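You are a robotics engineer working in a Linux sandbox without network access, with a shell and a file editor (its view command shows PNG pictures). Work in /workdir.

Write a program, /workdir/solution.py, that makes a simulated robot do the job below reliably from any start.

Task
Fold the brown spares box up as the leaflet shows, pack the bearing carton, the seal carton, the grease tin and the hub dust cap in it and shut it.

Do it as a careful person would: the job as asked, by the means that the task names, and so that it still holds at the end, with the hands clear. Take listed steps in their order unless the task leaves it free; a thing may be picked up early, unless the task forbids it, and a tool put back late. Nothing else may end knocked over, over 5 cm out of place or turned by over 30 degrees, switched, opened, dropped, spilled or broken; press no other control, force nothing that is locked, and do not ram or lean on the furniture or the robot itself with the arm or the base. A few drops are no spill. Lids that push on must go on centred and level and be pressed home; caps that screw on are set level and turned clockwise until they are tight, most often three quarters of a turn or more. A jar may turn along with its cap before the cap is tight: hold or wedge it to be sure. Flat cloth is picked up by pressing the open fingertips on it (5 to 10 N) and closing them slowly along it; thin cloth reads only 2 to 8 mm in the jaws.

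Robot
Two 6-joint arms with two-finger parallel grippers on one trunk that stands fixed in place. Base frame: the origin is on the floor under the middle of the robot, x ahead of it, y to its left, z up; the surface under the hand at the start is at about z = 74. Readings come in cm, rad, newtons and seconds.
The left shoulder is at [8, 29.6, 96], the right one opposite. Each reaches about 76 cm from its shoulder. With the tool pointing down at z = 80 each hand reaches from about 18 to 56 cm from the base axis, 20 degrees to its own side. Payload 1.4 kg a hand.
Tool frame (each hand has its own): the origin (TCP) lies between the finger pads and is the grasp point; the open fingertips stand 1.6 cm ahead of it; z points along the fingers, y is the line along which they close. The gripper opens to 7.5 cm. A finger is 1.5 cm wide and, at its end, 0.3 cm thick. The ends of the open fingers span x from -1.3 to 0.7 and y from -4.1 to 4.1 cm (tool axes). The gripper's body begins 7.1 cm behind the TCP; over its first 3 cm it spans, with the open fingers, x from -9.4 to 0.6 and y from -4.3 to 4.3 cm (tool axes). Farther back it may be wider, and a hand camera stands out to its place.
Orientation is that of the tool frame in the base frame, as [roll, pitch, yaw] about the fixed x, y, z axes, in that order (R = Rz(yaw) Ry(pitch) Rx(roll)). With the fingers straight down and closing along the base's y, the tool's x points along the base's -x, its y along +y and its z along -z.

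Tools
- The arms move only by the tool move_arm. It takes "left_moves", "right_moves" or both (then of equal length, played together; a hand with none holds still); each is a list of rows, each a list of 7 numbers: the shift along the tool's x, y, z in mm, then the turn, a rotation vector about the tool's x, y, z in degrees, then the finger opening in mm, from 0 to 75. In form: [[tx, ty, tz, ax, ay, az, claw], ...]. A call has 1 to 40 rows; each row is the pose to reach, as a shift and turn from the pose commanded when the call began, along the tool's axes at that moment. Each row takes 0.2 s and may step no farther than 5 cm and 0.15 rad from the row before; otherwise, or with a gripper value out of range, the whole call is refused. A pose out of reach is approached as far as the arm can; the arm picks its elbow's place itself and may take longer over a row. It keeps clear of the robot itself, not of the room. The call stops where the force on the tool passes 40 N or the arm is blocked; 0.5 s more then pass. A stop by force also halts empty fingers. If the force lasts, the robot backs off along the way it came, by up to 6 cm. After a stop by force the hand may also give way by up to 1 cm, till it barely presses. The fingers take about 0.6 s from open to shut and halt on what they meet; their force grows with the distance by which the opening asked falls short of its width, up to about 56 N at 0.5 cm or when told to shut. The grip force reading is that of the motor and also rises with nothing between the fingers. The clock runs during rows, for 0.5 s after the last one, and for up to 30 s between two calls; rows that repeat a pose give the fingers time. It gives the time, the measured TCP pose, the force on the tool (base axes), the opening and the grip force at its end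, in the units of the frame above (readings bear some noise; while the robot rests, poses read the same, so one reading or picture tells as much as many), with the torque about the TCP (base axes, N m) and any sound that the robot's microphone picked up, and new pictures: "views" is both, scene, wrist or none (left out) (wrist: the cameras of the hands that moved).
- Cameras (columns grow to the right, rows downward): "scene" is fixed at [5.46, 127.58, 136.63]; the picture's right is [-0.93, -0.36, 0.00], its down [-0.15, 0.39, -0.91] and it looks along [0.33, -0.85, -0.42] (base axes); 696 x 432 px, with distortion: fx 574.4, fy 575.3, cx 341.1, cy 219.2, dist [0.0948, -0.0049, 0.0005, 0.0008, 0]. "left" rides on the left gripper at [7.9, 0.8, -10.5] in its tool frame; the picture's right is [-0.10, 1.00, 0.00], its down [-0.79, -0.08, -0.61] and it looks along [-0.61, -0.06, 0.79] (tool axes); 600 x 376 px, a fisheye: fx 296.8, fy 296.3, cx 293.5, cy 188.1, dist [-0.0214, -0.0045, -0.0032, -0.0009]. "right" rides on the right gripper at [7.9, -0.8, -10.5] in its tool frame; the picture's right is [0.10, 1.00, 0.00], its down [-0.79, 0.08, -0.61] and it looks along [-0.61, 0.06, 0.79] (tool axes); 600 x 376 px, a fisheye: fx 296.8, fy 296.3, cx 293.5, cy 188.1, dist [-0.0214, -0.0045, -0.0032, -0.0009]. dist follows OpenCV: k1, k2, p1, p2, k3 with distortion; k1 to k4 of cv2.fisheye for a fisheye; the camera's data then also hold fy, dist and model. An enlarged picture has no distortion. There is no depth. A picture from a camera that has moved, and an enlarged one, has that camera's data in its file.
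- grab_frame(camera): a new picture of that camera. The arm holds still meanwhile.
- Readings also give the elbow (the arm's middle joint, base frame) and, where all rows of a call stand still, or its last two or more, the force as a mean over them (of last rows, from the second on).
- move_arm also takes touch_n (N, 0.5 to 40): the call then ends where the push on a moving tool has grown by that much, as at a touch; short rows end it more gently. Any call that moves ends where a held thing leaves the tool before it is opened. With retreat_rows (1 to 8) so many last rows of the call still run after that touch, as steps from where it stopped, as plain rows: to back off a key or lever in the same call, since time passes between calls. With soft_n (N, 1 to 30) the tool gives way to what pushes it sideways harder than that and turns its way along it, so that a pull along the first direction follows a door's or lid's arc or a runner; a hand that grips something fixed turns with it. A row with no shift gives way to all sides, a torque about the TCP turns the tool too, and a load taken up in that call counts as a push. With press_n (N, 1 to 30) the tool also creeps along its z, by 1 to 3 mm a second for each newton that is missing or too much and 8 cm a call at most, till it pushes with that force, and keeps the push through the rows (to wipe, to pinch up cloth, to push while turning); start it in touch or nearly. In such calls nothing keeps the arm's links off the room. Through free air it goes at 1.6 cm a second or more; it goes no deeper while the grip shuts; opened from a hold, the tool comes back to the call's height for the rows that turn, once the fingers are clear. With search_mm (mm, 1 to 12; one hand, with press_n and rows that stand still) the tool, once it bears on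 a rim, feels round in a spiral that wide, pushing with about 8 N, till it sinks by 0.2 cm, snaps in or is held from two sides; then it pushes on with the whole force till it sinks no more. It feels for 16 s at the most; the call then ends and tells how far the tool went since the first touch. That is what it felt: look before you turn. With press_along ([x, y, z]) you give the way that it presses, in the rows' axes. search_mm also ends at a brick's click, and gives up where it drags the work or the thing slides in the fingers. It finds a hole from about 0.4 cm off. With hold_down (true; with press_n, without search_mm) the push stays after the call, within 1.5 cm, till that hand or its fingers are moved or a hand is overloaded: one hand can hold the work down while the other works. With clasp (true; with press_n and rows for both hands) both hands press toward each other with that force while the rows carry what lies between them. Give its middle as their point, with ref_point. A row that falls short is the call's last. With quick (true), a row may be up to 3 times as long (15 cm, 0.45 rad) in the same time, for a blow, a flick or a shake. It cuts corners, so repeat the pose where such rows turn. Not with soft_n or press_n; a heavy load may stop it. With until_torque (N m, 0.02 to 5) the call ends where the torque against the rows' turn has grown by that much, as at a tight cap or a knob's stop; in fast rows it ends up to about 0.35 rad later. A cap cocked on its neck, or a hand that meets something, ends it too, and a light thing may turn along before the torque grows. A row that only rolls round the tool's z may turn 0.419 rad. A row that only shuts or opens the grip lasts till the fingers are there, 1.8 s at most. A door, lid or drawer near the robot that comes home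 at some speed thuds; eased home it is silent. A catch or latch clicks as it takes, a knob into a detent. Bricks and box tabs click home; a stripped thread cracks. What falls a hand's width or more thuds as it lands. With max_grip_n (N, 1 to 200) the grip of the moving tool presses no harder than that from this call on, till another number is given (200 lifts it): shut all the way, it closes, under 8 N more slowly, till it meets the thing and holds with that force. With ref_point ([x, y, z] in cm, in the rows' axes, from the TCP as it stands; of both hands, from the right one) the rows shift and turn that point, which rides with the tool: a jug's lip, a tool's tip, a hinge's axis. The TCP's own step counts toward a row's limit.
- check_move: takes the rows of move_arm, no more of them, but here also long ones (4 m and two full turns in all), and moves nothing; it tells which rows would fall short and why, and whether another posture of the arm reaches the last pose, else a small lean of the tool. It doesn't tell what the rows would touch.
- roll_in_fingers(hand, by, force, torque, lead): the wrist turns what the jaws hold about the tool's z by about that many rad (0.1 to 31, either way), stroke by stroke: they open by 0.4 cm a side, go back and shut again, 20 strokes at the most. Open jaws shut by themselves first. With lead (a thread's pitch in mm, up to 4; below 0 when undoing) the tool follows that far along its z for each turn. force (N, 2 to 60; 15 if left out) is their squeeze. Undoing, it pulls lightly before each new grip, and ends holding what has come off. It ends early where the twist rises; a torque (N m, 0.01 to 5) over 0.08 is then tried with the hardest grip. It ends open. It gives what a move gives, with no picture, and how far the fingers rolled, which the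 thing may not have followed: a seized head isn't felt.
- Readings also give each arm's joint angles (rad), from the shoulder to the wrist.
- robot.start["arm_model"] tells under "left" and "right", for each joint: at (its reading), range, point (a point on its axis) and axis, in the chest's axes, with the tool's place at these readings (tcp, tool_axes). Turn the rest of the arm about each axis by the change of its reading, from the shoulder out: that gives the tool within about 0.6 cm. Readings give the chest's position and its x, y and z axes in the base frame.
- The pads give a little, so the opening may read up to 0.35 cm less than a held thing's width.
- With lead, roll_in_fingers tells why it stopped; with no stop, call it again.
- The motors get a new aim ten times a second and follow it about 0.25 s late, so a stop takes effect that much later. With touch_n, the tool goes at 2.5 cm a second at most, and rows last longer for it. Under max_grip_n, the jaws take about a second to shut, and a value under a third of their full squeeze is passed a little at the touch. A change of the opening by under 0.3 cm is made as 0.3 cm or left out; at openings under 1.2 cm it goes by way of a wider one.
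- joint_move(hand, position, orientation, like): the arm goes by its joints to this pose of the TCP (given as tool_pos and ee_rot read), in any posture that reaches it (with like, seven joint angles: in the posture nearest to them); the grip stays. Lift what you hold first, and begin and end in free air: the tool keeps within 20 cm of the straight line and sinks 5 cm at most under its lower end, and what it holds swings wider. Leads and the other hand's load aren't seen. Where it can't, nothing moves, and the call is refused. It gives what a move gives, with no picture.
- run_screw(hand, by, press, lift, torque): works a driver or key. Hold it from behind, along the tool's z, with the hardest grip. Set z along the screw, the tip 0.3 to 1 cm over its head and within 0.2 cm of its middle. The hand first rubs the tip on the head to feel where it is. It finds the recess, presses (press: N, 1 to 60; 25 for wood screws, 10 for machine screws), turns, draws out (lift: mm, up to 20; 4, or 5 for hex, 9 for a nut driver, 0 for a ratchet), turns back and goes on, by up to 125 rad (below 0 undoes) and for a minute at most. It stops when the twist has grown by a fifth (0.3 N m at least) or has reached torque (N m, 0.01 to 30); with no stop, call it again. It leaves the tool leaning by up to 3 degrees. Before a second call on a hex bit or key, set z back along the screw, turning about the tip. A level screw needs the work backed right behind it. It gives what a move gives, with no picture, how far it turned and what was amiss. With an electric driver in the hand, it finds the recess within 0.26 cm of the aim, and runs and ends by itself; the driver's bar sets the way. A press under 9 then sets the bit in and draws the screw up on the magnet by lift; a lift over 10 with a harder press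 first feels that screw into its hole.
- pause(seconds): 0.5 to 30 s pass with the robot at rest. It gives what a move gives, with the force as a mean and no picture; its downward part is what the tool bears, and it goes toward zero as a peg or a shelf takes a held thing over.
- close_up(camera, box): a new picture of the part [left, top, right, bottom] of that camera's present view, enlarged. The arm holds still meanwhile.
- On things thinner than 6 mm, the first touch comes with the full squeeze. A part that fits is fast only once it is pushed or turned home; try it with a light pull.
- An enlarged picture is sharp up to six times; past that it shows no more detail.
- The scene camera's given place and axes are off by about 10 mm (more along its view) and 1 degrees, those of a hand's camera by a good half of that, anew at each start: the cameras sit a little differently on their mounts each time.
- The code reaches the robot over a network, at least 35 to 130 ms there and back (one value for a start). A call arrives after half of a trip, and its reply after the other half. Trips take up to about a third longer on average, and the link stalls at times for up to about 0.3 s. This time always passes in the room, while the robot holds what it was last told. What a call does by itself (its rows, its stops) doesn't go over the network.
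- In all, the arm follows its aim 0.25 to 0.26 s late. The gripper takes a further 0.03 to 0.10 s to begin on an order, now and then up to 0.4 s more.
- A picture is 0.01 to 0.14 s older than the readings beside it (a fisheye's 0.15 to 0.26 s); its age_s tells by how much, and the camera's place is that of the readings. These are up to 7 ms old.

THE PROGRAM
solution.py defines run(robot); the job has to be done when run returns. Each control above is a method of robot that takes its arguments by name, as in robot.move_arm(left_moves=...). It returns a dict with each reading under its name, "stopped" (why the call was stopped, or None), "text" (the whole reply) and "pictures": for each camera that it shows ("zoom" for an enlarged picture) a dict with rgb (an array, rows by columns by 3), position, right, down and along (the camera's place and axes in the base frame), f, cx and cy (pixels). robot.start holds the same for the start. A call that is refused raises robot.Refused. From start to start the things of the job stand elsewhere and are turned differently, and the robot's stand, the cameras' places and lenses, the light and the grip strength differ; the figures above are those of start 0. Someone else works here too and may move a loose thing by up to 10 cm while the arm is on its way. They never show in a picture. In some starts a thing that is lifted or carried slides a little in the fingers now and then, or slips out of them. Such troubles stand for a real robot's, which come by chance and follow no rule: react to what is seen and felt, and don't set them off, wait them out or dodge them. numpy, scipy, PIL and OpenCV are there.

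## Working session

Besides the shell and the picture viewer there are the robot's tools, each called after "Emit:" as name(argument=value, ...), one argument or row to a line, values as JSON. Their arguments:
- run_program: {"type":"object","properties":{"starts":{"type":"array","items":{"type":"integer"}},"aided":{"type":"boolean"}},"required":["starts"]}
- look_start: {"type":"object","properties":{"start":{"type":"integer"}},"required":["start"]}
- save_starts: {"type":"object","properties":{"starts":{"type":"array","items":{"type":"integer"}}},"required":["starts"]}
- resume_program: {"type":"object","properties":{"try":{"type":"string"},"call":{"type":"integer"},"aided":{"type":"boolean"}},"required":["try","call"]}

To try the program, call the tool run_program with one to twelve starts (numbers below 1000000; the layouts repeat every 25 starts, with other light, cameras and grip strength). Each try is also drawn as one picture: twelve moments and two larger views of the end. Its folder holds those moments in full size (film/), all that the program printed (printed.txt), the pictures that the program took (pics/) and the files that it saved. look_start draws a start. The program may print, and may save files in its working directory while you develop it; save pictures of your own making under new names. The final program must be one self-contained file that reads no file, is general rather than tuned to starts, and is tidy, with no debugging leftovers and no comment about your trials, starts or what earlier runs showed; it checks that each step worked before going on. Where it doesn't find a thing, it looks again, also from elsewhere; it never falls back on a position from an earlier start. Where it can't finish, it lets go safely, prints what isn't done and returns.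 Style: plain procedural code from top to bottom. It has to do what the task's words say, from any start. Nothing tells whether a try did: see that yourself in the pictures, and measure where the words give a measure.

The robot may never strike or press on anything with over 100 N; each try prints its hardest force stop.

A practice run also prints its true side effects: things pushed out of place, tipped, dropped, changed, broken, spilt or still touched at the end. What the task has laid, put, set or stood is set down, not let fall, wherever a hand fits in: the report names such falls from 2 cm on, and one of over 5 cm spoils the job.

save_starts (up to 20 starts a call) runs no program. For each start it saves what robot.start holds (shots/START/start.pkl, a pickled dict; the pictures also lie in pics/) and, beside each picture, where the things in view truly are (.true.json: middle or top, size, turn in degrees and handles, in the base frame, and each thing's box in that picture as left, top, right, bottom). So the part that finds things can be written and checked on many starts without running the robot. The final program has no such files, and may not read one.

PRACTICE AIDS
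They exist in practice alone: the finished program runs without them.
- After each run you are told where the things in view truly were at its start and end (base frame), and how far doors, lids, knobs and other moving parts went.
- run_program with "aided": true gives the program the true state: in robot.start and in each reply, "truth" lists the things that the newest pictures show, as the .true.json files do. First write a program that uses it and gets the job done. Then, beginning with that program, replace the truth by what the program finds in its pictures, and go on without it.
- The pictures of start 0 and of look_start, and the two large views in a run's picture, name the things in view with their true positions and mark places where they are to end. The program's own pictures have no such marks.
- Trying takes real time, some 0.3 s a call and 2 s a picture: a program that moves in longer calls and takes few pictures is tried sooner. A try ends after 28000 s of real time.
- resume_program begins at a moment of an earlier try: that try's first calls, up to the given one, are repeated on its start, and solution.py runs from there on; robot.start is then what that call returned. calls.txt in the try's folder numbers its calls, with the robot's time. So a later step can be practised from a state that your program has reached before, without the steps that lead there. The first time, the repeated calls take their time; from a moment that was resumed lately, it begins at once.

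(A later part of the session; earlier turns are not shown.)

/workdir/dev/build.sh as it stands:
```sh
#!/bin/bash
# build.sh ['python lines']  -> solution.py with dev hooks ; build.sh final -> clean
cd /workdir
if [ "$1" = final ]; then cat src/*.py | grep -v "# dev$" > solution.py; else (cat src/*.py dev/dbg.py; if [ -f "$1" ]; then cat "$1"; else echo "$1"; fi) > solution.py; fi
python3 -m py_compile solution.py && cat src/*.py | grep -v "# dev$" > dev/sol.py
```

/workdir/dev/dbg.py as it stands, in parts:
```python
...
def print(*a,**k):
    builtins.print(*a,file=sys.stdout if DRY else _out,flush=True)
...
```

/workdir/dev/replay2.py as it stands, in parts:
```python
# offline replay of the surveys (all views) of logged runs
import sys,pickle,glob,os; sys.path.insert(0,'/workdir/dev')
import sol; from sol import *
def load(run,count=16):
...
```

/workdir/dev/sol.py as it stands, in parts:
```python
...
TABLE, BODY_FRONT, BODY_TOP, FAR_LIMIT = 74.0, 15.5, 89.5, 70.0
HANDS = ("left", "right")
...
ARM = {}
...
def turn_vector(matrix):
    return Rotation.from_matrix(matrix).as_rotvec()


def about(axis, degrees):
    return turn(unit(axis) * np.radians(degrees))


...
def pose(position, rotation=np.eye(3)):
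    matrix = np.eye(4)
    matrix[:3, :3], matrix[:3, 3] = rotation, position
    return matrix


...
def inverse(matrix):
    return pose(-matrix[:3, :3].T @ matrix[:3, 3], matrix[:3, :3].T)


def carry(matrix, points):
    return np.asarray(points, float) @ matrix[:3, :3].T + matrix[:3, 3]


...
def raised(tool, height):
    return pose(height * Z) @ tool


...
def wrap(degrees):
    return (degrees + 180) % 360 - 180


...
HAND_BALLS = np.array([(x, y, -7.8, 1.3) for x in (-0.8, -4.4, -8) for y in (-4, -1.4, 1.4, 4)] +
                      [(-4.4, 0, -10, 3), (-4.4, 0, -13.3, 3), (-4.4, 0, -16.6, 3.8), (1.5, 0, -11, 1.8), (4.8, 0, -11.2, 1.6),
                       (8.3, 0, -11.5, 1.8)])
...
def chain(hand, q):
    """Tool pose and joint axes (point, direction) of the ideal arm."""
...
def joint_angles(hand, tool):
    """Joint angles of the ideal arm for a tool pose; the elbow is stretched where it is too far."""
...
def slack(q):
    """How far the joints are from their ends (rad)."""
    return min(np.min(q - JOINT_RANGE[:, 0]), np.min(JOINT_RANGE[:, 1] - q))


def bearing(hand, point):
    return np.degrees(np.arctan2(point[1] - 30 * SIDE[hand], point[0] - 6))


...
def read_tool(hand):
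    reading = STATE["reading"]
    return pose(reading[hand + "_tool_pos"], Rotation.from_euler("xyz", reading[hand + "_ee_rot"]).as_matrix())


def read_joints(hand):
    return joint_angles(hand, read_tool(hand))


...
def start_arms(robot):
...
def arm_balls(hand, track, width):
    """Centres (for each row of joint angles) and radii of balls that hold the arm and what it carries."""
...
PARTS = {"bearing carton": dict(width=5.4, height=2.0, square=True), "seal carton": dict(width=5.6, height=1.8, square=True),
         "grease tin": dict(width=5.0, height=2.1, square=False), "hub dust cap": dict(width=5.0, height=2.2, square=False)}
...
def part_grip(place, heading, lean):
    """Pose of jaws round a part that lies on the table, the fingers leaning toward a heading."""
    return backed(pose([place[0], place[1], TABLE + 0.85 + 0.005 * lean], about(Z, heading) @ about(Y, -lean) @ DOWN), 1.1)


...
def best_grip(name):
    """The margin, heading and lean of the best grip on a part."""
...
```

```bash
cd /workdir && cat > dev/p2.py <<'E'
def run(robot):
    start_arms(robot)
    h='left'
    T=read_tool(h); rnd=np.random.default_rng(int(abs(T[0,3])*1000))
    def rows(poses,base,o):
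        out=[]
        for g in poses:
            s=inverse(base)@g
            out.append([*map(float,10*s[:3,3]),*map(float,np.degrees(turn_vector(s[:3,:3]))),float(o)])
        return out
    data=[]; q0=read_joints(h)
    while len(data)<350:
        place=np.array([rnd.uniform(16,29),rnd.uniform(-10,55)])
        heading=bearing(h,place)+rnd.uniform(-120,120); lean=rnd.uniform(-30,48)
        g=raised(part_grip(place,heading,lean),rnd.choice([0,0,3,7,12]))
        q=joint_angles(h,g)
        if slack(q)<0.05: continue
        c,r=arm_balls(h,q,7.5)
        body=(np.hypot(np.maximum(c[0,:,0]-BODY_FRONT,0),np.maximum(c[0,:,2]-BODY_TOP,0))-r).min()
        if not -4<body<4: continue
        out=pose([8,0,0])@g
        qa=joint_angles(h,raised(out,8)); qb=joint_angles(h,out)
        if min(slack(qa),slack(qb))<0.02: continue
        track=[*np.linspace(q0,qa,9)[1:],qb]
        poses=[chain(h,x)[0] for x in track]+[pose([d,0,0])@g for d in (7,6,5,4,3,2,1,0,-1,-2,-3,-4)]
        try: r=robot.check_move(left_moves=rows(poses,T,75))
        except robot.Refused as e: r=dict(text='refused '+str(e))
        data.append(dict(place=place,heading=heading,lean=lean,g=g,q=q,body=body,text=r['text'],poses=poses))
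    pickle.dump(data,open('probe.pkl','wb'))
E
dev/build.sh dev/p2.py
```

```text
(no output)
```

Emit:
run_program(
  starts=[0,1,2],
  aided=true,
)

```text
start 0: the program ran to its end; ended at 27 s after 350 calls; force stops 0; side effects: none; picture: runs/078_start0/film.png
truly, at the start (base frame, cm): brown spares box middle [43.2, 15.9, 74.1], turned 174.0 degrees; bearing carton middle [41.0, 52.7, 75.0], turned -101.0 degrees; brown spares box inside top [43.2, 15.7, 74.3], turned 174.0 degrees; seal carton middle [52.1, 57.4, 74.9], turned -134.0 degrees; grease tin middle [68.9, -26.5, 75.1], turned -9.0 degrees; hub dust cap middle [63.0, -16.4, 75.1], turned 166.0 degrees; brown spares box right front ear middle [33.1, 28.7, 74.1], turned to -0.0 degrees (shut 90.0, open 0.0); brown spares box right side middle [31.9, 17.0, 74.1], turned to 0.0 degrees (shut 90.0, open 0.0); brown spares box front wall middle [44.3, 27.6, 74.1], turned to -0.0 degrees (shut 90.0, open 0.0); brown spares box wall top middle [44.6, 30.6, 74.1], turned to -0.0 degrees (shut 90.0, open 0.0); brown spares box inner wall middle [44.9, 33.5, 74.1], turned to -0.0 degrees (shut 90.0, open 0.0); brown spares box right back ear middle [30.8, 5.3, 74.1], turned to 0.0 degrees (shut 90.0, open 0.0); brown spares box lid flap middle [39.8, -17.9, 74.1], turned to 0.0 degrees (shut 90.0, open 0.0); brown spares box back wall middle [42.0, 4.1, 74.1], turned to -0.0 degrees (shut 90.0, open 0.0); brown spares box left front ear middle [55.6, 26.4, 74.1], turned to -0.0 degrees (shut 90.0, open 0.0); brown spares box left side middle [54.4, 14.7, 74.1], turned to 0.0 degrees (shut 90.0, open 0.0)
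truly, at the end (base frame, cm): brown spares box middle [43.2, 15.9, 74.1], turned 174.0 degrees; bearing carton middle [41.0, 52.7, 75.0], turned -101.0 degrees; brown spares box inside top [43.2, 15.7, 74.3], turned 174.0 degrees; seal carton middle [52.1, 57.4, 74.9], turned -134.0 degrees; grease tin middle [68.9, -26.5, 75.1], turned -9.0 degrees; hub dust cap middle [63.0, -16.4, 75.1], turned 166.0 degrees; brown spares box right front ear middle [33.1, 28.7, 74.1], turned to -0.0 degrees (shut 90.0, open 0.0); brown spares box right side middle [31.9, 17.0, 74.1], turned to 0.0 degrees (shut 90.0, open 0.0); brown spares box front wall middle [44.3, 27.6, 74.1], turned to -0.0 degrees (shut 90.0, open 0.0); brown spares box wall top middle [44.6, 30.6, 74.1], turned to -0.0 degrees (shut 90.0, open 0.0); brown spares box inner wall middle [44.9, 33.5, 74.1], turned to -0.0 degrees (shut 90.0, open 0.0); brown spares box right back ear middle [30.8, 5.3, 74.1], turned to 0.0 degrees (shut 90.0, open 0.0); brown spares box lid flap middle [39.8, -17.9, 74.1], turned to 0.0 degrees (shut 90.0, open 0.0); brown spares box back wall middle [42.0, 4.1, 74.1], turned to -0.0 degrees (shut 90.0, open 0.0); brown spares box left front ear middle [55.6, 26.4, 74.1], turned to -0.0 degrees (shut 90.0, open 0.0); brown spares box left side middle [54.4, 14.7, 74.1], turned to 0.0 degrees (shut 90.0, open 0.0)
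truly, parts that move: brown spares box right front ear turns from 90 (shut) to 0 (open) degrees: -0 at the start, -0 to -0 on the way, -0 at the end; brown spares box right side turns from 90 (shut) to 0 (open) degrees: 0 at the start, 0 to 0 on the way, 0 at the end; brown spares box front wall turns from 90 (shut) to 0 (open) degrees: -0 at the start, -0 to -0 on the way, -0 at the end; brown spares box wall top turns from 90 (shut) to 0 (open) degrees: -0 at the start, -0 to -0 on the way, -0 at the end; brown spares box inner wall turns from 90 (shut) to 0 (open) degrees: -0 at the start, -0 to -0 on the way, -0 at the end; brown spares box right back ear turns from 90 (shut) to 0 (open) degrees: 0 at the start, 0 to 0 on the way, 0 at the end; brown spares box lid flap turns from 90 (shut) to 0 (open) degrees: 0 at the start, 0 to 0 on the way, 0 at the end; brown spares box back wall turns from 90 (shut) to 0 (open) degrees: -0 at the start, -0 to -0 on the way, -0 at the end

start 1: the program ran to its end; ended at 33 s after 350 calls; force stops 0; side effects: none; picture: runs/078_start1/film.png
truly, at the start (base frame, cm): brown spares box middle [42.2, -10.9, 74.1], turned 27.0 degrees; bearing carton middle [32.6, 29.3, 75.0], turned 118.0 degrees; brown spares box inside top [42.1, -10.7, 74.3], turned 27.0 degrees; seal carton middle [55.0, 20.8, 74.9], turned -18.0 degrees; grease tin middle [31.3, -33.2, 75.1], turned 98.0 degrees; hub dust cap middle [66.8, -37.1, 75.1], turned -113.0 degrees; brown spares box left lid wing middle [22.5, 5.5, 74.1], turned to 0.0 degrees (shut 90.0, open 0.0); brown spares box left front ear middle [37.3, -26.4, 74.1], turned to -0.0 degrees (shut 90.0, open 0.0); brown spares box left side middle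 [32.1, -15.9, 74.1], turned to 0.0 degrees (shut 90.0, open 0.0); brown spares box lid middle [31.9, 9.8, 74.1], turned to 0.0 degrees (shut 90.0, open 0.0); brown spares box front wall middle [47.5, -21.5, 74.1], turned to -0.0 degrees (shut 90.0, open 0.0); brown spares box left back ear middle [26.8, -5.4, 74.1], turned to 0.0 degrees (shut 90.0, open 0.0); brown spares box wall top middle [48.8, -24.1, 74.1], turned to -0.0 degrees (shut 90.0, open 0.0); brown spares box back wall middle [36.9, -0.3, 74.1], turned to -0.0 degrees (shut 90.0, open 0.0); brown spares box inner wall middle [50.1, -26.8, 74.1], turned to -0.0 degrees (shut 90.0, open 0.0); brown spares box lid flap middle [27.0, 19.5, 74.1], turned to 0.0 degrees (shut 90.0, open 0.0)
truly, at the end (base frame, cm): brown spares box middle [42.2, -10.9, 74.1], turned 27.0 degrees; bearing carton middle [32.6, 29.3, 75.0], turned 118.0 degrees; brown spares box inside top [42.1, -10.7, 74.3], turned 27.0 degrees; seal carton middle [55.0, 20.8, 74.9], turned -18.0 degrees; grease tin middle [31.3, -33.2, 75.1], turned 98.0 degrees; hub dust cap middle [66.8, -37.1, 75.1], turned -113.0 degrees; brown spares box left lid wing middle [22.5, 5.5, 74.1], turned to 0.0 degrees (shut 90.0, open 0.0); brown spares box left front ear middle [37.3, -26.4, 74.1], turned to -0.0 degrees (shut 90.0, open 0.0); brown spares box left side middle [32.1, -15.9, 74.1], turned to 0.0 degrees (shut 90.0, open 0.0); brown spares box lid middle [31.9, 9.8, 74.1], turned to 0.0 degrees (shut 90.0, open 0.0); brown spares box front wall middle [47.5, -21.5, 74.1], turned to -0.0 degrees (shut 90.0, open 0.0); brown spares box left back ear middle [26.8, -5.4, 74.1], turned to 0.0 degrees (shut 90.0, open 0.0); brown spares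 box wall top middle [48.8, -24.1, 74.1], turned to -0.0 degrees (shut 90.0, open 0.0); brown spares box back wall middle [36.9, -0.3, 74.1], turned to -0.0 degrees (shut 90.0, open 0.0); brown spares box inner wall middle [50.1, -26.8, 74.1], turned to -0.0 degrees (shut 90.0, open 0.0); brown spares box lid flap middle [27.0, 19.5, 74.1], turned to 0.0 degrees (shut 90.0, open 0.0)
truly, parts that move: brown spares box left lid wing turns from 90 (shut) to 0 (open) degrees: 0 at the start, 0 to 0 on the way, 0 at the end; brown spares box left front ear turns from 90 (shut) to 0 (open) degrees: -0 at the start, -0 to -0 on the way, -0 at the end; brown spares box left side turns from 90 (shut) to 0 (open) degrees: 0 at the start, 0 to 0 on the way, 0 at the end; brown spares box lid turns from 90 (shut) to 0 (open) degrees: 0 at the start, 0 to 0 on the way, 0 at the end; brown spares box front wall turns from 90 (shut) to 0 (open) degrees: -0 at the start, -0 to -0 on the way, -0 at the end; brown spares box left back ear turns from 90 (shut) to 0 (open) degrees: 0 at the start, 0 to 0 on the way, 0 at the end; brown spares box wall top turns from 90 (shut) to 0 (open) degrees: -0 at the start, -0 to -0 on the way, -0 at the end; brown spares box back wall turns from 90 (shut) to 0 (open) degrees: -0 at the start, -0 to -0 on the way, -0 at the end

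start 2: the program ran to its end; ended at 27 s after 350 calls; force stops 0; side effects: none; picture: runs/078_start2/film.png
truly, at the start (base frame, cm): brown spares box middle [50.1, 14.8, 74.1], turned 164.0 degrees; bearing carton middle [67.0, 43.6, 75.0], turned 107.0 degrees; brown spares box inside top [50.1, 14.6, 74.3], turned 164.0 degrees; seal carton middle [29.4, 16.1, 74.9], turned 5.0 degrees; grease tin middle [62.4, -21.3, 75.1], turned -30.0 degrees; hub dust cap middle [25.6, -19.5, 75.1], turned 105.0 degrees; brown spares box right side middle [39.3, 17.9, 74.1], turned to 0.0 degrees (shut 90.0, open 0.0); brown spares box right lid wing middle [33.7, -4.9, 74.1], turned to 0.0 degrees (shut 90.0, open 0.0); brown spares box right front ear middle [42.6, 29.2, 74.1], turned to -0.0 degrees (shut 90.0, open 0.0); brown spares box right back ear middle [36.0, 6.6, 74.1], turned to 0.0 degrees (shut 90.0, open 0.0); brown spares box lid middle [43.7, -7.4, 74.1], turned to 0.0 degrees (shut 90.0, open 0.0); brown spares box front wall middle [53.4, 26.1, 74.1], turned to -0.0 degrees (shut 90.0, open 0.0); brown spares box lid flap middle [40.7, -17.8, 74.1], turned to 0.0 degrees (shut 90.0, open 0.0); brown spares box back wall middle [46.8, 3.4, 74.1], turned to -0.0 degrees (shut 90.0, open 0.0); brown spares box wall top middle [54.3, 29.0, 74.1], turned to -0.0 degrees (shut 90.0, open 0.0); brown spares box inner wall middle [55.1, 31.8, 74.1], turned to -0.0 degrees (shut 90.0, open 0.0)
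truly, at the end (base frame, cm): brown spares box middle [50.1, 14.8, 74.1], turned 164.0 degrees; bearing carton middle [67.0, 43.6, 75.0], turned 107.0 degrees; brown spares box inside top [50.1, 14.6, 74.3], turned 164.0 degrees; seal carton middle [29.4, 16.1, 74.9], turned 5.0 degrees; grease tin middle [62.4, -21.3, 75.1], turned -30.0 degrees; hub dust cap middle [25.6, -19.5, 75.1], turned 105.0 degrees; brown spares box right side middle [39.3, 17.9, 74.1], turned to 0.0 degrees (shut 90.0, open 0.0); brown spares box right lid wing middle [33.7, -4.9, 74.1], turned to 0.0 degrees (shut 90.0, open 0.0); brown spares box right front ear middle [42.6, 29.2, 74.1], turned to -0.0 degrees (shut 90.0, open 0.0); brown spares box right back ear middle [36.0, 6.6, 74.1], turned to 0.0 degrees (shut 90.0, open 0.0); brown spares box lid middle [43.7, -7.4, 74.1], turned to 0.0 degrees (shut 90.0, open 0.0); brown spares box front wall middle [53.4, 26.1, 74.1], turned to -0.0 degrees (shut 90.0, open 0.0); brown spares box lid flap middle [40.7, -17.8, 74.1], turned to 0.0 degrees (shut 90.0, open 0.0); brown spares box back wall middle [46.8, 3.4, 74.1], turned to -0.0 degrees (shut 90.0, open 0.0); brown spares box wall top middle [54.3, 29.0, 74.1], turned to -0.0 degrees (shut 90.0, open 0.0); brown spares box inner wall middle [55.1, 31.8, 74.1], turned to -0.0 degrees (shut 90.0, open 0.0)
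truly, parts that move: brown spares box right side turns from 90 (shut) to 0 (open) degrees: 0 at the start, 0 to 0 on the way, 0 at the end; brown spares box right lid wing turns from 90 (shut) to 0 (open) degrees: 0 at the start, 0 to 0 on the way, 0 at the end; brown spares box right front ear turns from 90 (shut) to 0 (open) degrees: -0 at the start, -0 to -0 on the way, -0 at the end; brown spares box right back ear turns from 90 (shut) to 0 (open) degrees: 0 at the start, 0 to 0 on the way, 0 at the end; brown spares box lid turns from 90 (shut) to 0 (open) degrees: 0 at the start, 0 to 0 on the way, 0 at the end; brown spares box front wall turns from 90 (shut) to 0 (open) degrees: -0 at the start, -0 to -0 on the way, -0 at the end; brown spares box lid flap turns from 90 (shut) to 0 (open) degrees: 0 at the start, 0 to 0 on the way, 0 at the end; brown spares box back wall turns from 90 (shut) to 0 (open) degrees: -0 at the start, -0 to -0 on the way, -0 at the end
```

```bash
cd /workdir && cat > dev/body_fit.py <<'E'
import sys,glob,pickle,re,collections
sys.path.insert(0,'/workdir/dev')
from sol import *
D=[]
for f in sorted(glob.glob('/workdir/runs/078*/probe.pkl')): D+=pickle.load(open(f,'rb'))
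print(len(D))
kinds=collections.Counter(re.sub(r'[-\d.]+','#',re.search(r'\(row \d+: ([^;]*)',d['text'])[1]) if 'short' in d['text'] else d['text'][:60] for d in D); print(kinds)
for d in D[:12]: print(np.round(d['place'],1),round(d['heading']),round(d['lean']),round(d['body'],1),d['text'][:200])
E
python3 dev/body_fit.py
```

```text
1050
Counter({"the arm would meet the robot's body": 662, 'every row is in reach': 262, 'the arm would meet the other arm': 119, 'joint # at its end (# is at the shoulder)': 7})
[26.2  0.6] -112 4 2.0 left hand would fall short: row 19, 20, 21 (row 19: the arm would meet the robot's body; short by 1.2 cm and 0.0 rad; no clear posture reaches the last pose from here; it does with the tool turned by 
[25.1 -6. ] 12 -10 1.9 every row is in reach
[21.8 15.8] 48 15 -1.8 left hand would fall short: row 13, 14, 15, 16, 17, 18, 19, 20, 21 (row 13: the arm would meet the robot's body; short by 0.8 cm and 0.0 rad; no clear posture reaches the last pose from here)
[23.5 10.2] -8 2 2.9 every row is in reach
[23.1 10.2] -91 -2 1.0 left hand would fall short: row 18, 19, 20, 21 (row 18: the arm would meet the robot's body; short by 0.9 cm and 0.0 rad; no clear posture reaches the last pose from here)
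[28.2 38.9] -9 -3 3.3 every row is in reach
[22.9 34.6] -65 42 0.2 left hand would fall short: row 20, 21 (row 20: joint 6 at its end (1 is at the shoulder); short by 1.2 cm and 0.0 rad; no clear posture reaches the last pose from here; it does with the tool turned b
[16.4 22.8] 59 -25 -1.6 left hand would fall short: row 14, 15, 16, 17, 18, 19, 20, 21 (row 14: the arm would meet the robot's body; short by 1.2 cm and 0.0 rad; no clear posture reaches the last pose from here)
[17.9 43.2] 16 2 -1.8 left hand would fall short: row 18, 19, 20, 21 (row 18: the arm would meet the robot's body; short by 0.6 cm and 0.0 rad; no clear posture reaches the last pose from here)
[25.3  8.5] -39 47 -1.8 left hand would fall short: row 15, 16, 17, 18, 19, 20, 21 (row 15: the arm would meet the robot's body; short by 0.7 cm and 0.0 rad; no clear posture reaches the last pose from here)
[18.5 37.8] 48 -16 -1.8 left hand would fall short: row 16, 17, 18, 19, 20, 21 (row 16: the arm would meet the robot's body; short by 0.9 cm and 0.0 rad; no clear posture reaches the last pose from here)
[22.2 -8. ] -145 18 -1.5 left hand would fall short: row 14, 15, 16, 17, 18, 19, 20, 21 (row 14: the arm would meet the robot's body; short by 0.4 cm and 0.0 rad; no clear posture reaches the last pose from here)
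```

```bash
cd /workdir && cat >> dev/body_fit.py <<'E'
ARM['left']=dict(warp=np.eye(4),load=np.zeros((0,4)),errors=np.zeros(30))
B=[]
for d in D:
    m=re.search(r"\(row (\d+): the arm would meet the robot's body; short by ([\d.]+) cm and ([\d.]+) rad",d['text'])
    if m and int(m[1])>10 and float(m[3])<0.01:
        g=pose([float(m[2]),0,0])@d['poses'][int(m[1])-1]
        q=joint_angles('left',g)
        c,r=arm_balls('left',q,7.5); c=c[0]
        b=np.hypot(np.maximum(c[:,0]-BODY_FRONT,0),np.maximum(c[:,2]-BODY_TOP,0))-r
        balls = np.vstack([HAND_BALLS, (-8.4, 0, -5.2, 1.5)])
        link = about(Z, -np.degrees(q[0])) @ about(Y, np.degrees(sum(q[1:4]))) @ Z
        centres = np.vstack([carry(g, balls[:, :3]), carry(g, [-4.4, 0, -16.63]) - 7.4 * link]); radii = np.r_[balls[:, 3], 3.5]
        body = np.hypot(np.maximum(centres[:, 0] - BODY_FRONT, 0), np.maximum(centres[:, 2] - BODY_TOP, 0)) - radii
        B.append(dict(d,g=g,q=q,b=b.min(),i=b.argmin(),at=c[b.argmin()],rb=body.min(),ri=body.argmin()))
print(len(B))
for key in('b','rb'): print(key,np.percentile([x[key] for x in B],[0,5,25,50,75,90,95,99,100]).round(1))
for i in sorted({x['i'] for x in B}):
    v=[x['b'] for x in B if x['i']==i]; print(i,len(v),np.percentile(v,[0,25,50,75,100]).round(1))
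for x in sorted(B,key=lambda x:-x['rb'])[:25]: print(x['g'][:3,3].round(1),round(x['heading']),round(x['lean']),x['q'].round(2),round(x['b'],1),x['i'],x['at'].round(1),round(x['rb'],1),x['ri'])
pickle.dump(B,open('/tmp/B.pkl','wb'))
E
python3 dev/body_fit.py | tail -n +15
```

```text
580
b [-2.7 -1.8 -0.9  0.4  1.2  1.4  1.9  2.8  5.7]
rb [-2.7 -1.8 -0.1  1.3  2.1  2.5  3.9  5.   7. ]
12 14 [0.1 0.6 0.8 0.9 2.7]
13 19 [-1.  -1.  -1.  -1.   0.5]
14 2 [-0.8 -0.8 -0.8 -0.8 -0.8]
15 4 [0.7 1.1 1.3 1.3 1.5]
16 1 [-1.1 -1.1 -1.1 -1.1 -1.1]
17 45 [-1.5  0.3  1.   1.2  1.6]
18 13 [-1.6 -1.6 -1.3 -0.   1. ]
19 43 [-1.5 -0.8  0.5  1.2  1.4]
20 10 [-0.3  0.5  0.7  0.9  1.2]
21 14 [-1.  -1.  -1.  -0.5  0.9]
23 4 [0.6 0.8 1.1 2.4 5.4]
25 54 [-0.1  0.3  1.   1.3  1.4]
26 22 [-0.5 -0.3  0.1  0.9  1.1]
27 81 [-1.5  0.1  1.2  1.3  1.9]
36 1 [0.9 0.9 0.9 0.9 0.9]
39 1 [1.5 1.5 1.5 1.5 1.5]
40 2 [-2.3 -2.3 -2.3 -2.2 -2.2]
41 1 [-2.3 -2.3 -2.3 -2.3 -2.3]
42 6 [-2.7 -1.9 -1.2 -0.7 -0.2]
43 5 [-1.8 -1.8 -1.8 -1.8 -1.3]
44 5 [-0.9 -0.8 -0.6 -0.6 -0.4]
45 233 [-1.8 -1.8  0.1  1.   5.7]
[23.1 24.8 88. ] -16 8 [ 0.29 -0.25  2.43  0.82  1.57  0.02] 5.4 23 [21.8 20.3 91.5] 7.0 17
[24.6 35.8 88. ] 15 15 [-0.3  -0.3   2.47  0.72  1.56 -0.03] 5.7 45 [14.1 32.9 97. ] 5.7 17
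[18.1 21.2 87.9] -19 -4 [ 0.55 -0.15  2.39  0.97  1.56  0.22] 0.5 20 [16.8 17.4 87. ] 5.4 0
[25.1 34.  88. ] 28 16 [-0.2  -0.33  2.49  0.71  1.65  0.28] 5.4 45 [15.2 28.7 96.7] 5.4 17
[19.  20.1 88. ] -37 1 [ 0.65 -0.18  2.4   0.91  1.57  0.01] 0.2 21 [16.7 16.5 89.2] 5.2 0
[18.3 25.7 88. ] 18 9 [ 0.27 -0.51  2.59  0.93  1.66  0.58] 0.5 13 [17.  29.7 89.2] 5.1 3
[20.6 18.4 88. ] -49 16 [ 0.67 -0.36  2.51  0.72  1.52 -0.18] 0.9 21 [17.4 15.6 89.2] 5.0 0
[15.2 39.4 88. ] -27 10 [-0.69 -0.52  2.59  1.01  1.42 -1.15] -1.0 21 [13.4 35.6 89.2] 5.0 0
[17.6 23.6 88. ] 55 2 [ 0.23 -0.47  2.58  1.02  1.6   1.18] -1.0 13 [14.3 26.2 89.2] 5.0 3
[18.7 24.5 88. ] 85 14 [ 0.38 -0.47  2.56  1.12  1.8   1.88] -1.0 13 [14.5 24.9 89.2] 5.0 3
[19.2  5.9 82.7] 23 -28 [0.69 0.48 2.07 0.84 1.15 1.03] 1.0 12 [17.3  9.4 81.9] 4.9 3
[18.6 25.5 88. ] 62 18 [ 0.42 -0.53  2.59  1.06  1.89  1.5 ] -1.0 13 [14.8 27.4 89.2] 4.8 3
[19.4 31.2 88. ] 89 20 [ 0.03 -0.52  2.59  1.07  1.92  1.58] -1.0 13 [15.1 31.2 89.2] 4.8 3
[19.9 29.8 88. ] 108 16 [ 0.04 -0.45  2.55  1.14  1.83  1.94] -0.8 14 [15.3 30.4 89.5] 4.8 18
[16.6 38.2 88. ] -63 20 [-0.77 -0.45  2.56  1.15  1.24 -1.89] -1.0 21 [12.8 36.4 89.2] 4.7 17
[21.5 35.3 88. ] 50 20 [-0.28 -0.53  2.61  0.78  1.76  0.56] 1.5 15 [17.5 37.8 91.4] 4.6 17
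[16.8 29.2 87.8] 27 -21 [-0.19 -0.02  2.41  1.11  1.47  0.26] -1.0 13 [15.4 33.3 88.8] 4.6 3
[16.  41.3 88. ] -70 12 [-0.8  -0.42  2.53  1.12  1.38 -2.03] -1.0 21 [12.  39.8 89.2] 4.6 18
[19.3 27.9 88. ] -107 15 [ 0.14 -0.49  2.57  1.1   1.31 -1.72] -1.0 21 [15.3 29.2 89.2] 4.5 18
[15.4 21.3 87.8] -28 -14 [ 0.65 -0.05  2.37  1.07  1.53  0.15] -1.0 21 [13.9 17.3 88.9] 4.4 0
[18.3 43.1 82.8] -7 -20 [-0.49  0.26  2.31  0.85  1.77 -0.59] 1.2 20 [17.5 39.1 81.9] 4.2 16
[19.8 17.  82.7] 36 -28 [0.26 0.3  2.36 0.81 1.2  0.82] 0.8 12 [17.1 20.1 81.9] 4.2 3
[20.5 30.4 82.9] 19 -10 [-0.13  0.07  2.46  0.79  1.53  0.2 ] 2.7 12 [19.  34.2 82. ] 4.2 16
[15.9 29.3 87.9] 49 -10 [-0.31 -0.34  2.56  1.07  1.48  0.54] -1.0 13 [13.  32.4 89. ] 4.1 7
[15.4 23.2 87.8] -34 -20 [0.61 0.02 2.35 1.11 1.56 0.02] -1.0 21 [13.6 19.2 88.8] 4.0 4
```

```bash
cd /workdir && for f in runs/06[2-9]*/out.txt runs/07*/out.txt; do grep -B1 -H "^  grip " $f | grep -v '^--' | paste - - | sed 's/runs\///g; s/\/out.txt//g' ; done | awk '{m=$(NF-2); if (m<1.0) print}' | sed 's/err.*score/ /' | cut -c1-170 | head -90
```

```text
062_start12-[130] bearing carton 74.9,20.4   1.41 q 1.00	062_start12:  grip bearing carton -6.5 -26 12
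062_start19-[86] bearing carton 73.0,32.0   1.42 q 1.00	062_start19:  grip bearing carton -1.3 25 48
063_start20-[112] grease tin 23.4,-16.9   1.50 q 1.00	063_start20:  grip grease tin -0.1 30 12
067_start2012-[93] bearing carton 74.7,20.5   1.44 q 1.00	067_start2012:  grip bearing carton -6.5 -26 12
067_start2019-[80] bearing carton 73.3,32.0   1.43 q 1.00	067_start2019:  grip bearing carton -6.5 -42 12
068_start3019-[80] bearing carton 73.1,31.7   1.43 q 1.00	068_start3019:  grip bearing carton -6.5 44 12
072_start5045-[114] grease tin 23.5,-16.8   1.50 q 1.00	072_start5045:  grip grease tin -0.0 30 12
073_start2012-[117] bearing carton 74.7,20.4   1.45 q 1.00	073_start2012:  grip bearing carton -6.5 -26 12
073_start3019-[84] bearing carton 73.4,32.0   1.44 q 1.00	073_start3019:  grip bearing carton -6.5 -42 12
073_start4012-[173] bearing carton 74.6,20.5   1.44 q 0.99	073_start4012:  grip bearing carton -6.5 -31 12
073_start4019-[84] bearing carton 73.4,31.9   1.43 q 1.00	073_start4019:  grip bearing carton -6.5 -40 12
```

```bash
cd /workdir && grep -n "def obstacles" -A32 src/b_see.py; grep -n "^PARTS" -A8 src/b_see.py; grep -n "def part_corners" -A12 src/b_see.py; sed -n 260,300p dev/dbg.py; cat dev/dry; cat dev/ed.py
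```

```text
71:def obstacles(but=None):
72-    """Points on everything that stands on the table, in the base frame."""
73-    points = [[(200, 0, 0)]]
74-    if "place" in BOX:
75-        frames = panel_frames(BOX["angles"])
76-        points += [carry(box_frame() @ frames[name], panel["dots"]) for name, panel in PANELS.items()]
77-    for name, part in PARTS.items():
78-        if "place" in part and name not in (but, STATE.get("taking")):
79-            top = np.split(part_corners(name, part["place"]), 2)[1]
80-            points += [np.linspace(top, np.roll(top, shift, 0), 6).reshape(-1, 3) for shift in (1, len(top) // 2)]
81-    return np.vstack(points)
82-
83-
84-# ---------------------------------------------------------------- cameras
85-
86-def camera_pose(picture):
87-    u, _, v = np.linalg.svd(np.array([picture["right"], picture["down"], picture["along"]], float).T)
88-    return pose(picture["position"], u @ v)
89-
90-
91-def project(picture, camera, points):
92-    local = (np.asarray(points, float) - camera[:3, 3]) @ camera[:3, :3]
93-    k = picture.get("dist")
94-    if picture.get("model") == "fisheye":
95-        radius = np.hypot(local[..., 0], local[..., 1]) + 1e-9
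96-        angle = np.arctan2(radius, local[..., 2])
97-        a = np.minimum(angle, 1.1) ** 2
98-        x, y = (local[..., i] * angle * (1 + a * (k[0] + a * (k[1] + a * (k[2] + a * k[3])))) / radius for i in (0, 1))
99-    else:
100-        x, y = (local[..., i] / np.maximum(local[..., 2], 1e-3) for i in (0, 1))
101-        if k is not None and len(k):
102-            a = np.minimum(x * x + y * y, 2)
103-            gain = 1 + a * (k[0] + a * (k[1] + a * k[4]))
43:PARTS = {"bearing carton": dict(width=5.4, height=2.0, square=True), "seal carton": dict(width=5.6, height=1.8, square=True),
44-         "grease tin": dict(width=5.0, height=2.1, square=False), "hub dust cap": dict(width=5.0, height=2.2, square=False)}
45-
46-
47-def box_frame(place=None):
48-    return on_table(*(BOX["place"] if place is None else place)) @ np.diag([BOX["mirror"], 1, 1, 1])
49-
50-
51-def from_box(way):
64:def part_corners(name, place):
65-    part = PARTS[name]
66-    turns = np.radians(np.arange(45, 360, 90) if part["square"] else np.arange(0, 360, 15))
67-    rim = part["width"] / (2 ** 0.5 if part["square"] else 2) * np.c_[np.cos(turns), np.sin(turns), 0 * turns]
68-    return carry(on_table(*place), np.vstack([rim, rim + part["height"] * Z]))
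69-
70-
71-def obstacles(but=None):
72-    """Points on everything that stands on the table, in the base frame."""
73-    points = [[(200, 0, 0)]]
74-    if "place" in BOX:
75-        frames = panel_frames(BOX["angles"])
76-        points += [carry(box_frame() @ frames[name], panel["dots"]) for name, panel in PANELS.items()]
#!/bin/bash
# dev/dry start [tail] [exp]: dry-run of the built program
cd /workdir; cat src/*.py dev/dbg.py ${3:-/dev/null} > /tmp/dry_solution_$1.py && cd /tmp && OMP_NUM_THREADS=1 OPENBLAS_NUM_THREADS=1 DRY=$1 python3 -c "
import runpy,types,pickle
g=runpy.run_path('/tmp/dry_solution_$1.py'); g['run'](types.SimpleNamespace(start=pickle.load(open('/workdir/shots/$1/start.pkl','rb'))))" 2>&1 | uniq | cut -c1-200 | tail -${2:-200}
def sub(f,a,b,n=1):
    s=open(f).read(); assert s.count(a)==n,(f,a,s.count(a)); open(f,'w').write(s.replace(a,b))
A,B,C,D,R=('/workdir/src/'+x for x in ('a_arm.py','b_see.py','c_find.py','d_fold.py','e_run.py'))
```

```bash
cd /workdir && cat > dev/body_fit2.py <<'E'
import sys,glob,pickle,re,collections
sys.path.insert(0,'/workdir/dev')
from sol import *
B=pickle.load(open('/tmp/B.pkl','rb'))
ARM['left']=dict(warp=np.eye(4),load=np.zeros((0,4)),errors=np.zeros(30))
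for x in B:
    c,r=arm_balls('left',x['q'],7.5); c=c[0]
    x['all']=np.hypot(np.maximum(c[:,0]-BODY_FRONT,0),np.maximum(c[:,2]-BODY_TOP,0))-r
    x['nc']=x['all'][:-3].min(); x['ni']=x['all'][:-3].argmin(); x['c']=c
for lo,hi in((70,77),(77,80),(80,84),(84,90)):
    S=[x for x in B if lo<x['g'][2,3]<=hi]
    print(lo,hi,len(S),'room',np.percentile([x['rb'] for x in S],[0,25,50,75,90,95,100]).round(1),'nocam',np.percentile([x['nc'] for x in S],[0,25,50,75,90,95,100]).round(1))
for i in sorted({x['ni'] for x in B}):
    v=[x['nc'] for x in B if x['ni']==i]; print(i,len(v),np.percentile(v,[0,25,50,75,100]).round(1))
for x in sorted(B,key=lambda x:-x['nc'])[:30]: print(x['g'][:3,3].round(1),round(x['heading']),round(x['lean']),x['q'].round(2),round(x['nc'],1),x['ni'],x['c'][x['ni']].round(1),round(x['rb'],1),x['ri'])
E
python3 dev/body_fit2.py
cat > /tmp/m.py <<'E'
import sys
sys.path.insert(0,'/workdir/dev')
from sol import *
for h in HANDS: ARM[h]=dict(warp=np.eye(4),load=np.zeros((0,4)),errors=np.zeros(30))
for name,yaw in(('seal carton',10),('seal carton',45),('grease tin',0)):
    print(name,yaw)
    for x in (18,20,22,24,26,28):
        row=[]
        for y in (-5,5,18,30,42,54):
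            for p in PARTS.values(): p.pop('place',None)
            PARTS[name].update(place=np.array([x,y,yaw],float),hand='left')
            m,hd,l=best_grip(name); row.append(f'{m:5.1f} {wrap(hd):5.0f} {l:3d} |')
        print(x,*row)
E
python3 /tmp/m.py
```

```text
70 77 267 room [-2.7 -0.3  1.1  2.   2.2  2.4  2.9] nocam [-2.7  0.9  1.3  2.9  6.8  8.7 11. ]
77 80 132 room [-2.3 -0.3  1.5  2.   2.2  2.3  2.7] nocam [-2.3  0.7  1.2  1.5  3.8  7.   9.9]
80 84 132 room [-1.8  0.2  1.2  1.9  2.2  3.2  4.9] nocam [-1.6 -0.2  0.1  0.8  1.8  4.3  9.1]
84 90 49 room [-1.5  2.1  3.9  4.8  5.1  5.4  7. ] nocam [-1.5 -1.  -1.   0.2  5.5  6.5  7.5]
9 1 [3.9 3.9 3.9 3.9 3.9]
12 40 [-0.8  0.5  0.7  1.   4.4]
13 20 [-1.  -1.  -1.  -1.   0.5]
14 2 [-0.8 -0.8 -0.8 -0.8 -0.8]
15 11 [0.7 1.2 1.3 1.5 6.5]
16 1 [-1.1 -1.1 -1.1 -1.1 -1.1]
17 100 [-1.5  0.3  1.3  3.   9.2]
18 13 [-1.6 -1.6 -1.3 -0.   1. ]
19 43 [-1.5 -0.8  0.5  1.2  1.4]
20 27 [-0.7  0.3  0.7  1.   3.6]
21 14 [-1.  -1.  -1.  -0.5  0.9]
23 7 [-0.9  0.7  1.4  3.1  5.4]
25 128 [-1.5  1.   1.3  1.6  9.5]
26 22 [-0.5 -0.3  0.1  0.9  1.1]
27 81 [-1.5  0.1  1.2  1.3  1.9]
28 10 [-0.7  0.6  2.7  4.4  8.2]
29 1 [-0.7 -0.7 -0.7 -0.7 -0.7]
31 12 [-0.9  1.7  4.3  7.4  9.3]
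36 1 [0.9 0.9 0.9 0.9 0.9]
39 1 [1.5 1.5 1.5 1.5 1.5]
40 2 [-2.3 -2.3 -2.3 -2.2 -2.2]
41 1 [-2.3 -2.3 -2.3 -2.3 -2.3]
42 42 [-2.7  2.9  6.8  9.  11. ]
[29.  34.2 76. ] 3 12 [-0.18  0.26  2.54  0.13  1.54 -0.13] 11.0 42 [29.8 34.3 93.1] 1.2 17
[28.8 -0.7 76. ] 4 12 [0.91 0.67 1.83 0.52 1.75 0.98] 10.8 42 [29.7 -0.7 93.1] 1.0 17
[29.4 -0.8 76. ] 2 14 [0.92 0.67 1.84 0.49 1.77 0.93] 10.8 42 [29.6 -0.8 93.2] 1.2 17
[29.4 28.3 76. ] -5 14 [ 0.07  0.24  2.58  0.08  1.57 -0.01] 10.7 42 [29.5 28.3 93.2] 1.2 17
[29.5 25.8 76. ] -11 17 [ 0.18  0.23  2.6   0.02  1.57 -0.02] 10.1 42 [28.9 25.9 93.2] 1.1 17
[30.  33.5 76. ] 14 19 [-0.14  0.22  2.63 -0.03  1.61  0.1 ] 10.0 42 [28.8 33.2 93.1] 1.5 17
[31.1 39.1 79. ] 3 26 [-0.39  0.1   2.61 -0.    1.42 -0.31] 9.9 42 [27.7 39.  95.8] 1.3 17
[29.6  8.7 79. ] -14 23 [0.77 0.29 2.33 0.16 1.77 0.49] 9.5 42 [27.2  9.3 96. ] 0.5 17
[26.5 28.7 76. ] -4 6 [0.06 0.26 2.54 0.24 1.57 0.  ] 9.5 25 [26.5 23.9 81.7] -0.1 17
[30.5 25.7 76. ] 11 23 [ 0.21  0.21  2.65 -0.08  1.72  0.38] 9.4 42 [28.2 25.3 93. ] 1.3 17
[29.9 25.4 76. ] -16 21 [ 0.18  0.2   2.66 -0.09  1.53 -0.1 ] 9.3 42 [28.1 25.9 93.1] 1.2 17
[29.5 10.9 76. ] 25 20 [0.73 0.42 2.28 0.3  1.89 1.14] 9.3 31 [26.1 13.7 83.6] 1.6 17
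[29. 14. 76.] 25 15 [0.62 0.37 2.36 0.27 1.81 1.04] 9.2 17 [26.2 18.  81.7] 1.6 17
[29.1 40.6 76. ] 27 17 [-0.43  0.27  2.54  0.04  1.58  0.04] 9.1 17 [26.1 44.5 81.7] 1.7 17
[31.7 13.5 82.9] 6 39 [0.75 0.06 2.5  0.09 2.07 0.73] 9.1 42 [24.7 12.7 98.5] 0.8 17
[26.3 26.3 76. ] -6 5 [0.17 0.27 2.54 0.24 1.58 0.07] 9.0 25 [26.  21.4 81.7] -0.3 17
[28.2  5.5 79. ] 7 20 [0.87 0.4  2.15 0.4  1.86 0.98] 9.0 31 [25.8  9.2 86.6] -0.7 17
[29.4 27.2 76. ] -21 21 [ 0.1   0.18  2.69 -0.09  1.47 -0.26] 8.8 42 [27.6 27.9 93. ] 1.0 17
[29.2 10.1 76. ] 31 21 [0.77 0.44 2.25 0.35 1.92 1.3 ] 8.6 17 [25.6 13.5 81.6] 1.8 17
[29.3  0.4 76. ] 32 22 [0.96 0.66 1.86 0.6  1.95 1.52] 8.5 31 [25.3  2.6 83.5] 1.9 17
[30.3 47.3 76. ] 25 26 [-0.64  0.32  2.52 -0.14  1.49 -0.18] 8.5 42 [27.3 45.9 92.8] 1.7 17
[27.  -4.5 76. ] 18 8 [0.98 0.76 1.68 0.67 1.71 1.28] 8.5 17 [25.5  0.1 81.7] 0.3 17
[31.3 43.6 78.9] 20 33 [-0.53  0.11  2.66 -0.21  1.47 -0.15] 8.4 42 [26.2 41.8 95.2] 1.6 17
[26.3 -8.3 76. ] 14 6 [1.03 0.86 1.48 0.77 1.67 1.26] 8.3 17 [25.3 -3.5 81.7] -0.2 17
[28.4 18.6 76. ] 32 15 [0.47 0.3  2.47 0.23 1.79 1.01] 8.3 17 [25.3 22.4 81.7] 1.8 17
[29.7 30.2 76. ] -25 25 [-0.07  0.17  2.72 -0.13  1.37 -0.46] 8.2 42 [27.1 31.4 92.9] 1.2 17
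[29.4 22.4 79. ] -29 27 [ 0.28  0.02  2.71 -0.04  1.47 -0.2 ] 8.2 28 [25.  20.2 86.3] 1.1 17
[31.4  4.2 76. ] 6 29 [0.9  0.52 2.16 0.17 2.   0.93] 8.2 42 [27.1  3.7 92.6] 1.3 17
[27.  33.2 76. ] 22 9 [-0.17  0.24  2.57  0.18  1.6   0.22] 8.1 17 [25.1 37.6 81.7] 0.5 17
[27.7  3.1 76. ] 30 12 [0.87 0.57 2.01 0.52 1.78 1.39] 7.9 17 [24.9  7.1 81.7] 1.4 17
seal carton 10
18  -3.3   -80  12 |  -3.3   -80  12 |  -3.3   -80  12 |  -3.3   -80  12 |  -3.3   100  12 |  -3.3   100  12 |
20  -2.9   -80  12 |  -2.9   -80  12 |  -2.9   -80  12 |  -2.9   -80  12 |  -3.3   100  12 |  -3.3   100  12 |
22  -0.9   -80  12 |  -0.9   -80  12 |  -0.9   -80  12 |  -0.9   -80  12 |  -0.8   100  40 |  -0.5   100  48 |
24   1.0   -80  12 |   1.0   -80  12 |   1.0   -80  12 |   1.0   -80  12 |   1.2   100  40 |   1.5   100  48 |
26   2.9   -80  12 |   2.9   -80  12 |   2.9   -80  12 |   2.9   -80  12 |   2.8   100  30 |   2.8   100  30 |
28   3.0   -80  12 |   3.0   -80  12 |   3.0   -80  12 |   3.0   -80  12 |   3.0   100  12 |   3.0   100  12 |
seal carton 45
18  -3.8   -45  12 |  -3.8   -45  12 |  -3.8   -45  12 |  -3.8   -45  12 |  -3.8    45  12 |  -3.8    45  12 |
20  -0.7  -135  48 |  -0.7  -135  48 |  -3.8   -45  12 |  -3.8   -45  12 |  -3.8    45  12 |  -0.7   135  48 |
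22   1.3  -135  48 |   0.1  -135  40 |  -1.5  -125  30 |  -3.8   -45  12 |  -1.5   125  30 |   0.1   135  40 |
24   3.0  -135  48 |   2.1  -135  40 |  -0.2   -63  12 |  -0.2   -63  12 |  -0.2    63  12 |   2.1   135  40 |
26   3.0  -135  40 |   2.6  -135  30 |   1.8   -63  12 |   1.8   -63  12 |   1.8    63  12 |   2.6   135  30 |
28   3.0  -135  20 |   3.0  -135  20 |   3.0  -125  20 |   2.4   -55  12 |   3.0   125  20 |   3.0   135  20 |
grease tin 0
18  -3.3  -101  12 |  -3.3   -94  12 |  -3.3  -105  12 |  -3.3    90  12 |  -3.3   105  12 |  -3.3    93  12 |
20  -1.2  -158  40 |  -1.6  -121  48 |  -2.9   -71  12 |  -2.8    90  12 |  -2.9    71  12 |  -2.8    90  12 |
22   0.8  -155  40 |  -0.8   -87  12 |  -1.5   -67  12 |  -0.8    90  12 |  -1.5    67  12 |  -0.9    86  12 |
24   2.5  -123  48 |   1.1   -84  12 |   0.8   -94  12 |   1.2    90  12 |   0.8    94  12 |   1.1    83  12 |
26   3.0   -90  12 |   3.0   -81  12 |   3.0   -91  12 |   3.0    90  12 |   3.0    91  12 |   2.9    80  12 |
28   2.9   -58  12 |   3.0   -79  12 |   3.0   -59  12 |   3.0    60  12 |   3.0    59  12 |   3.0    77  12 |
```

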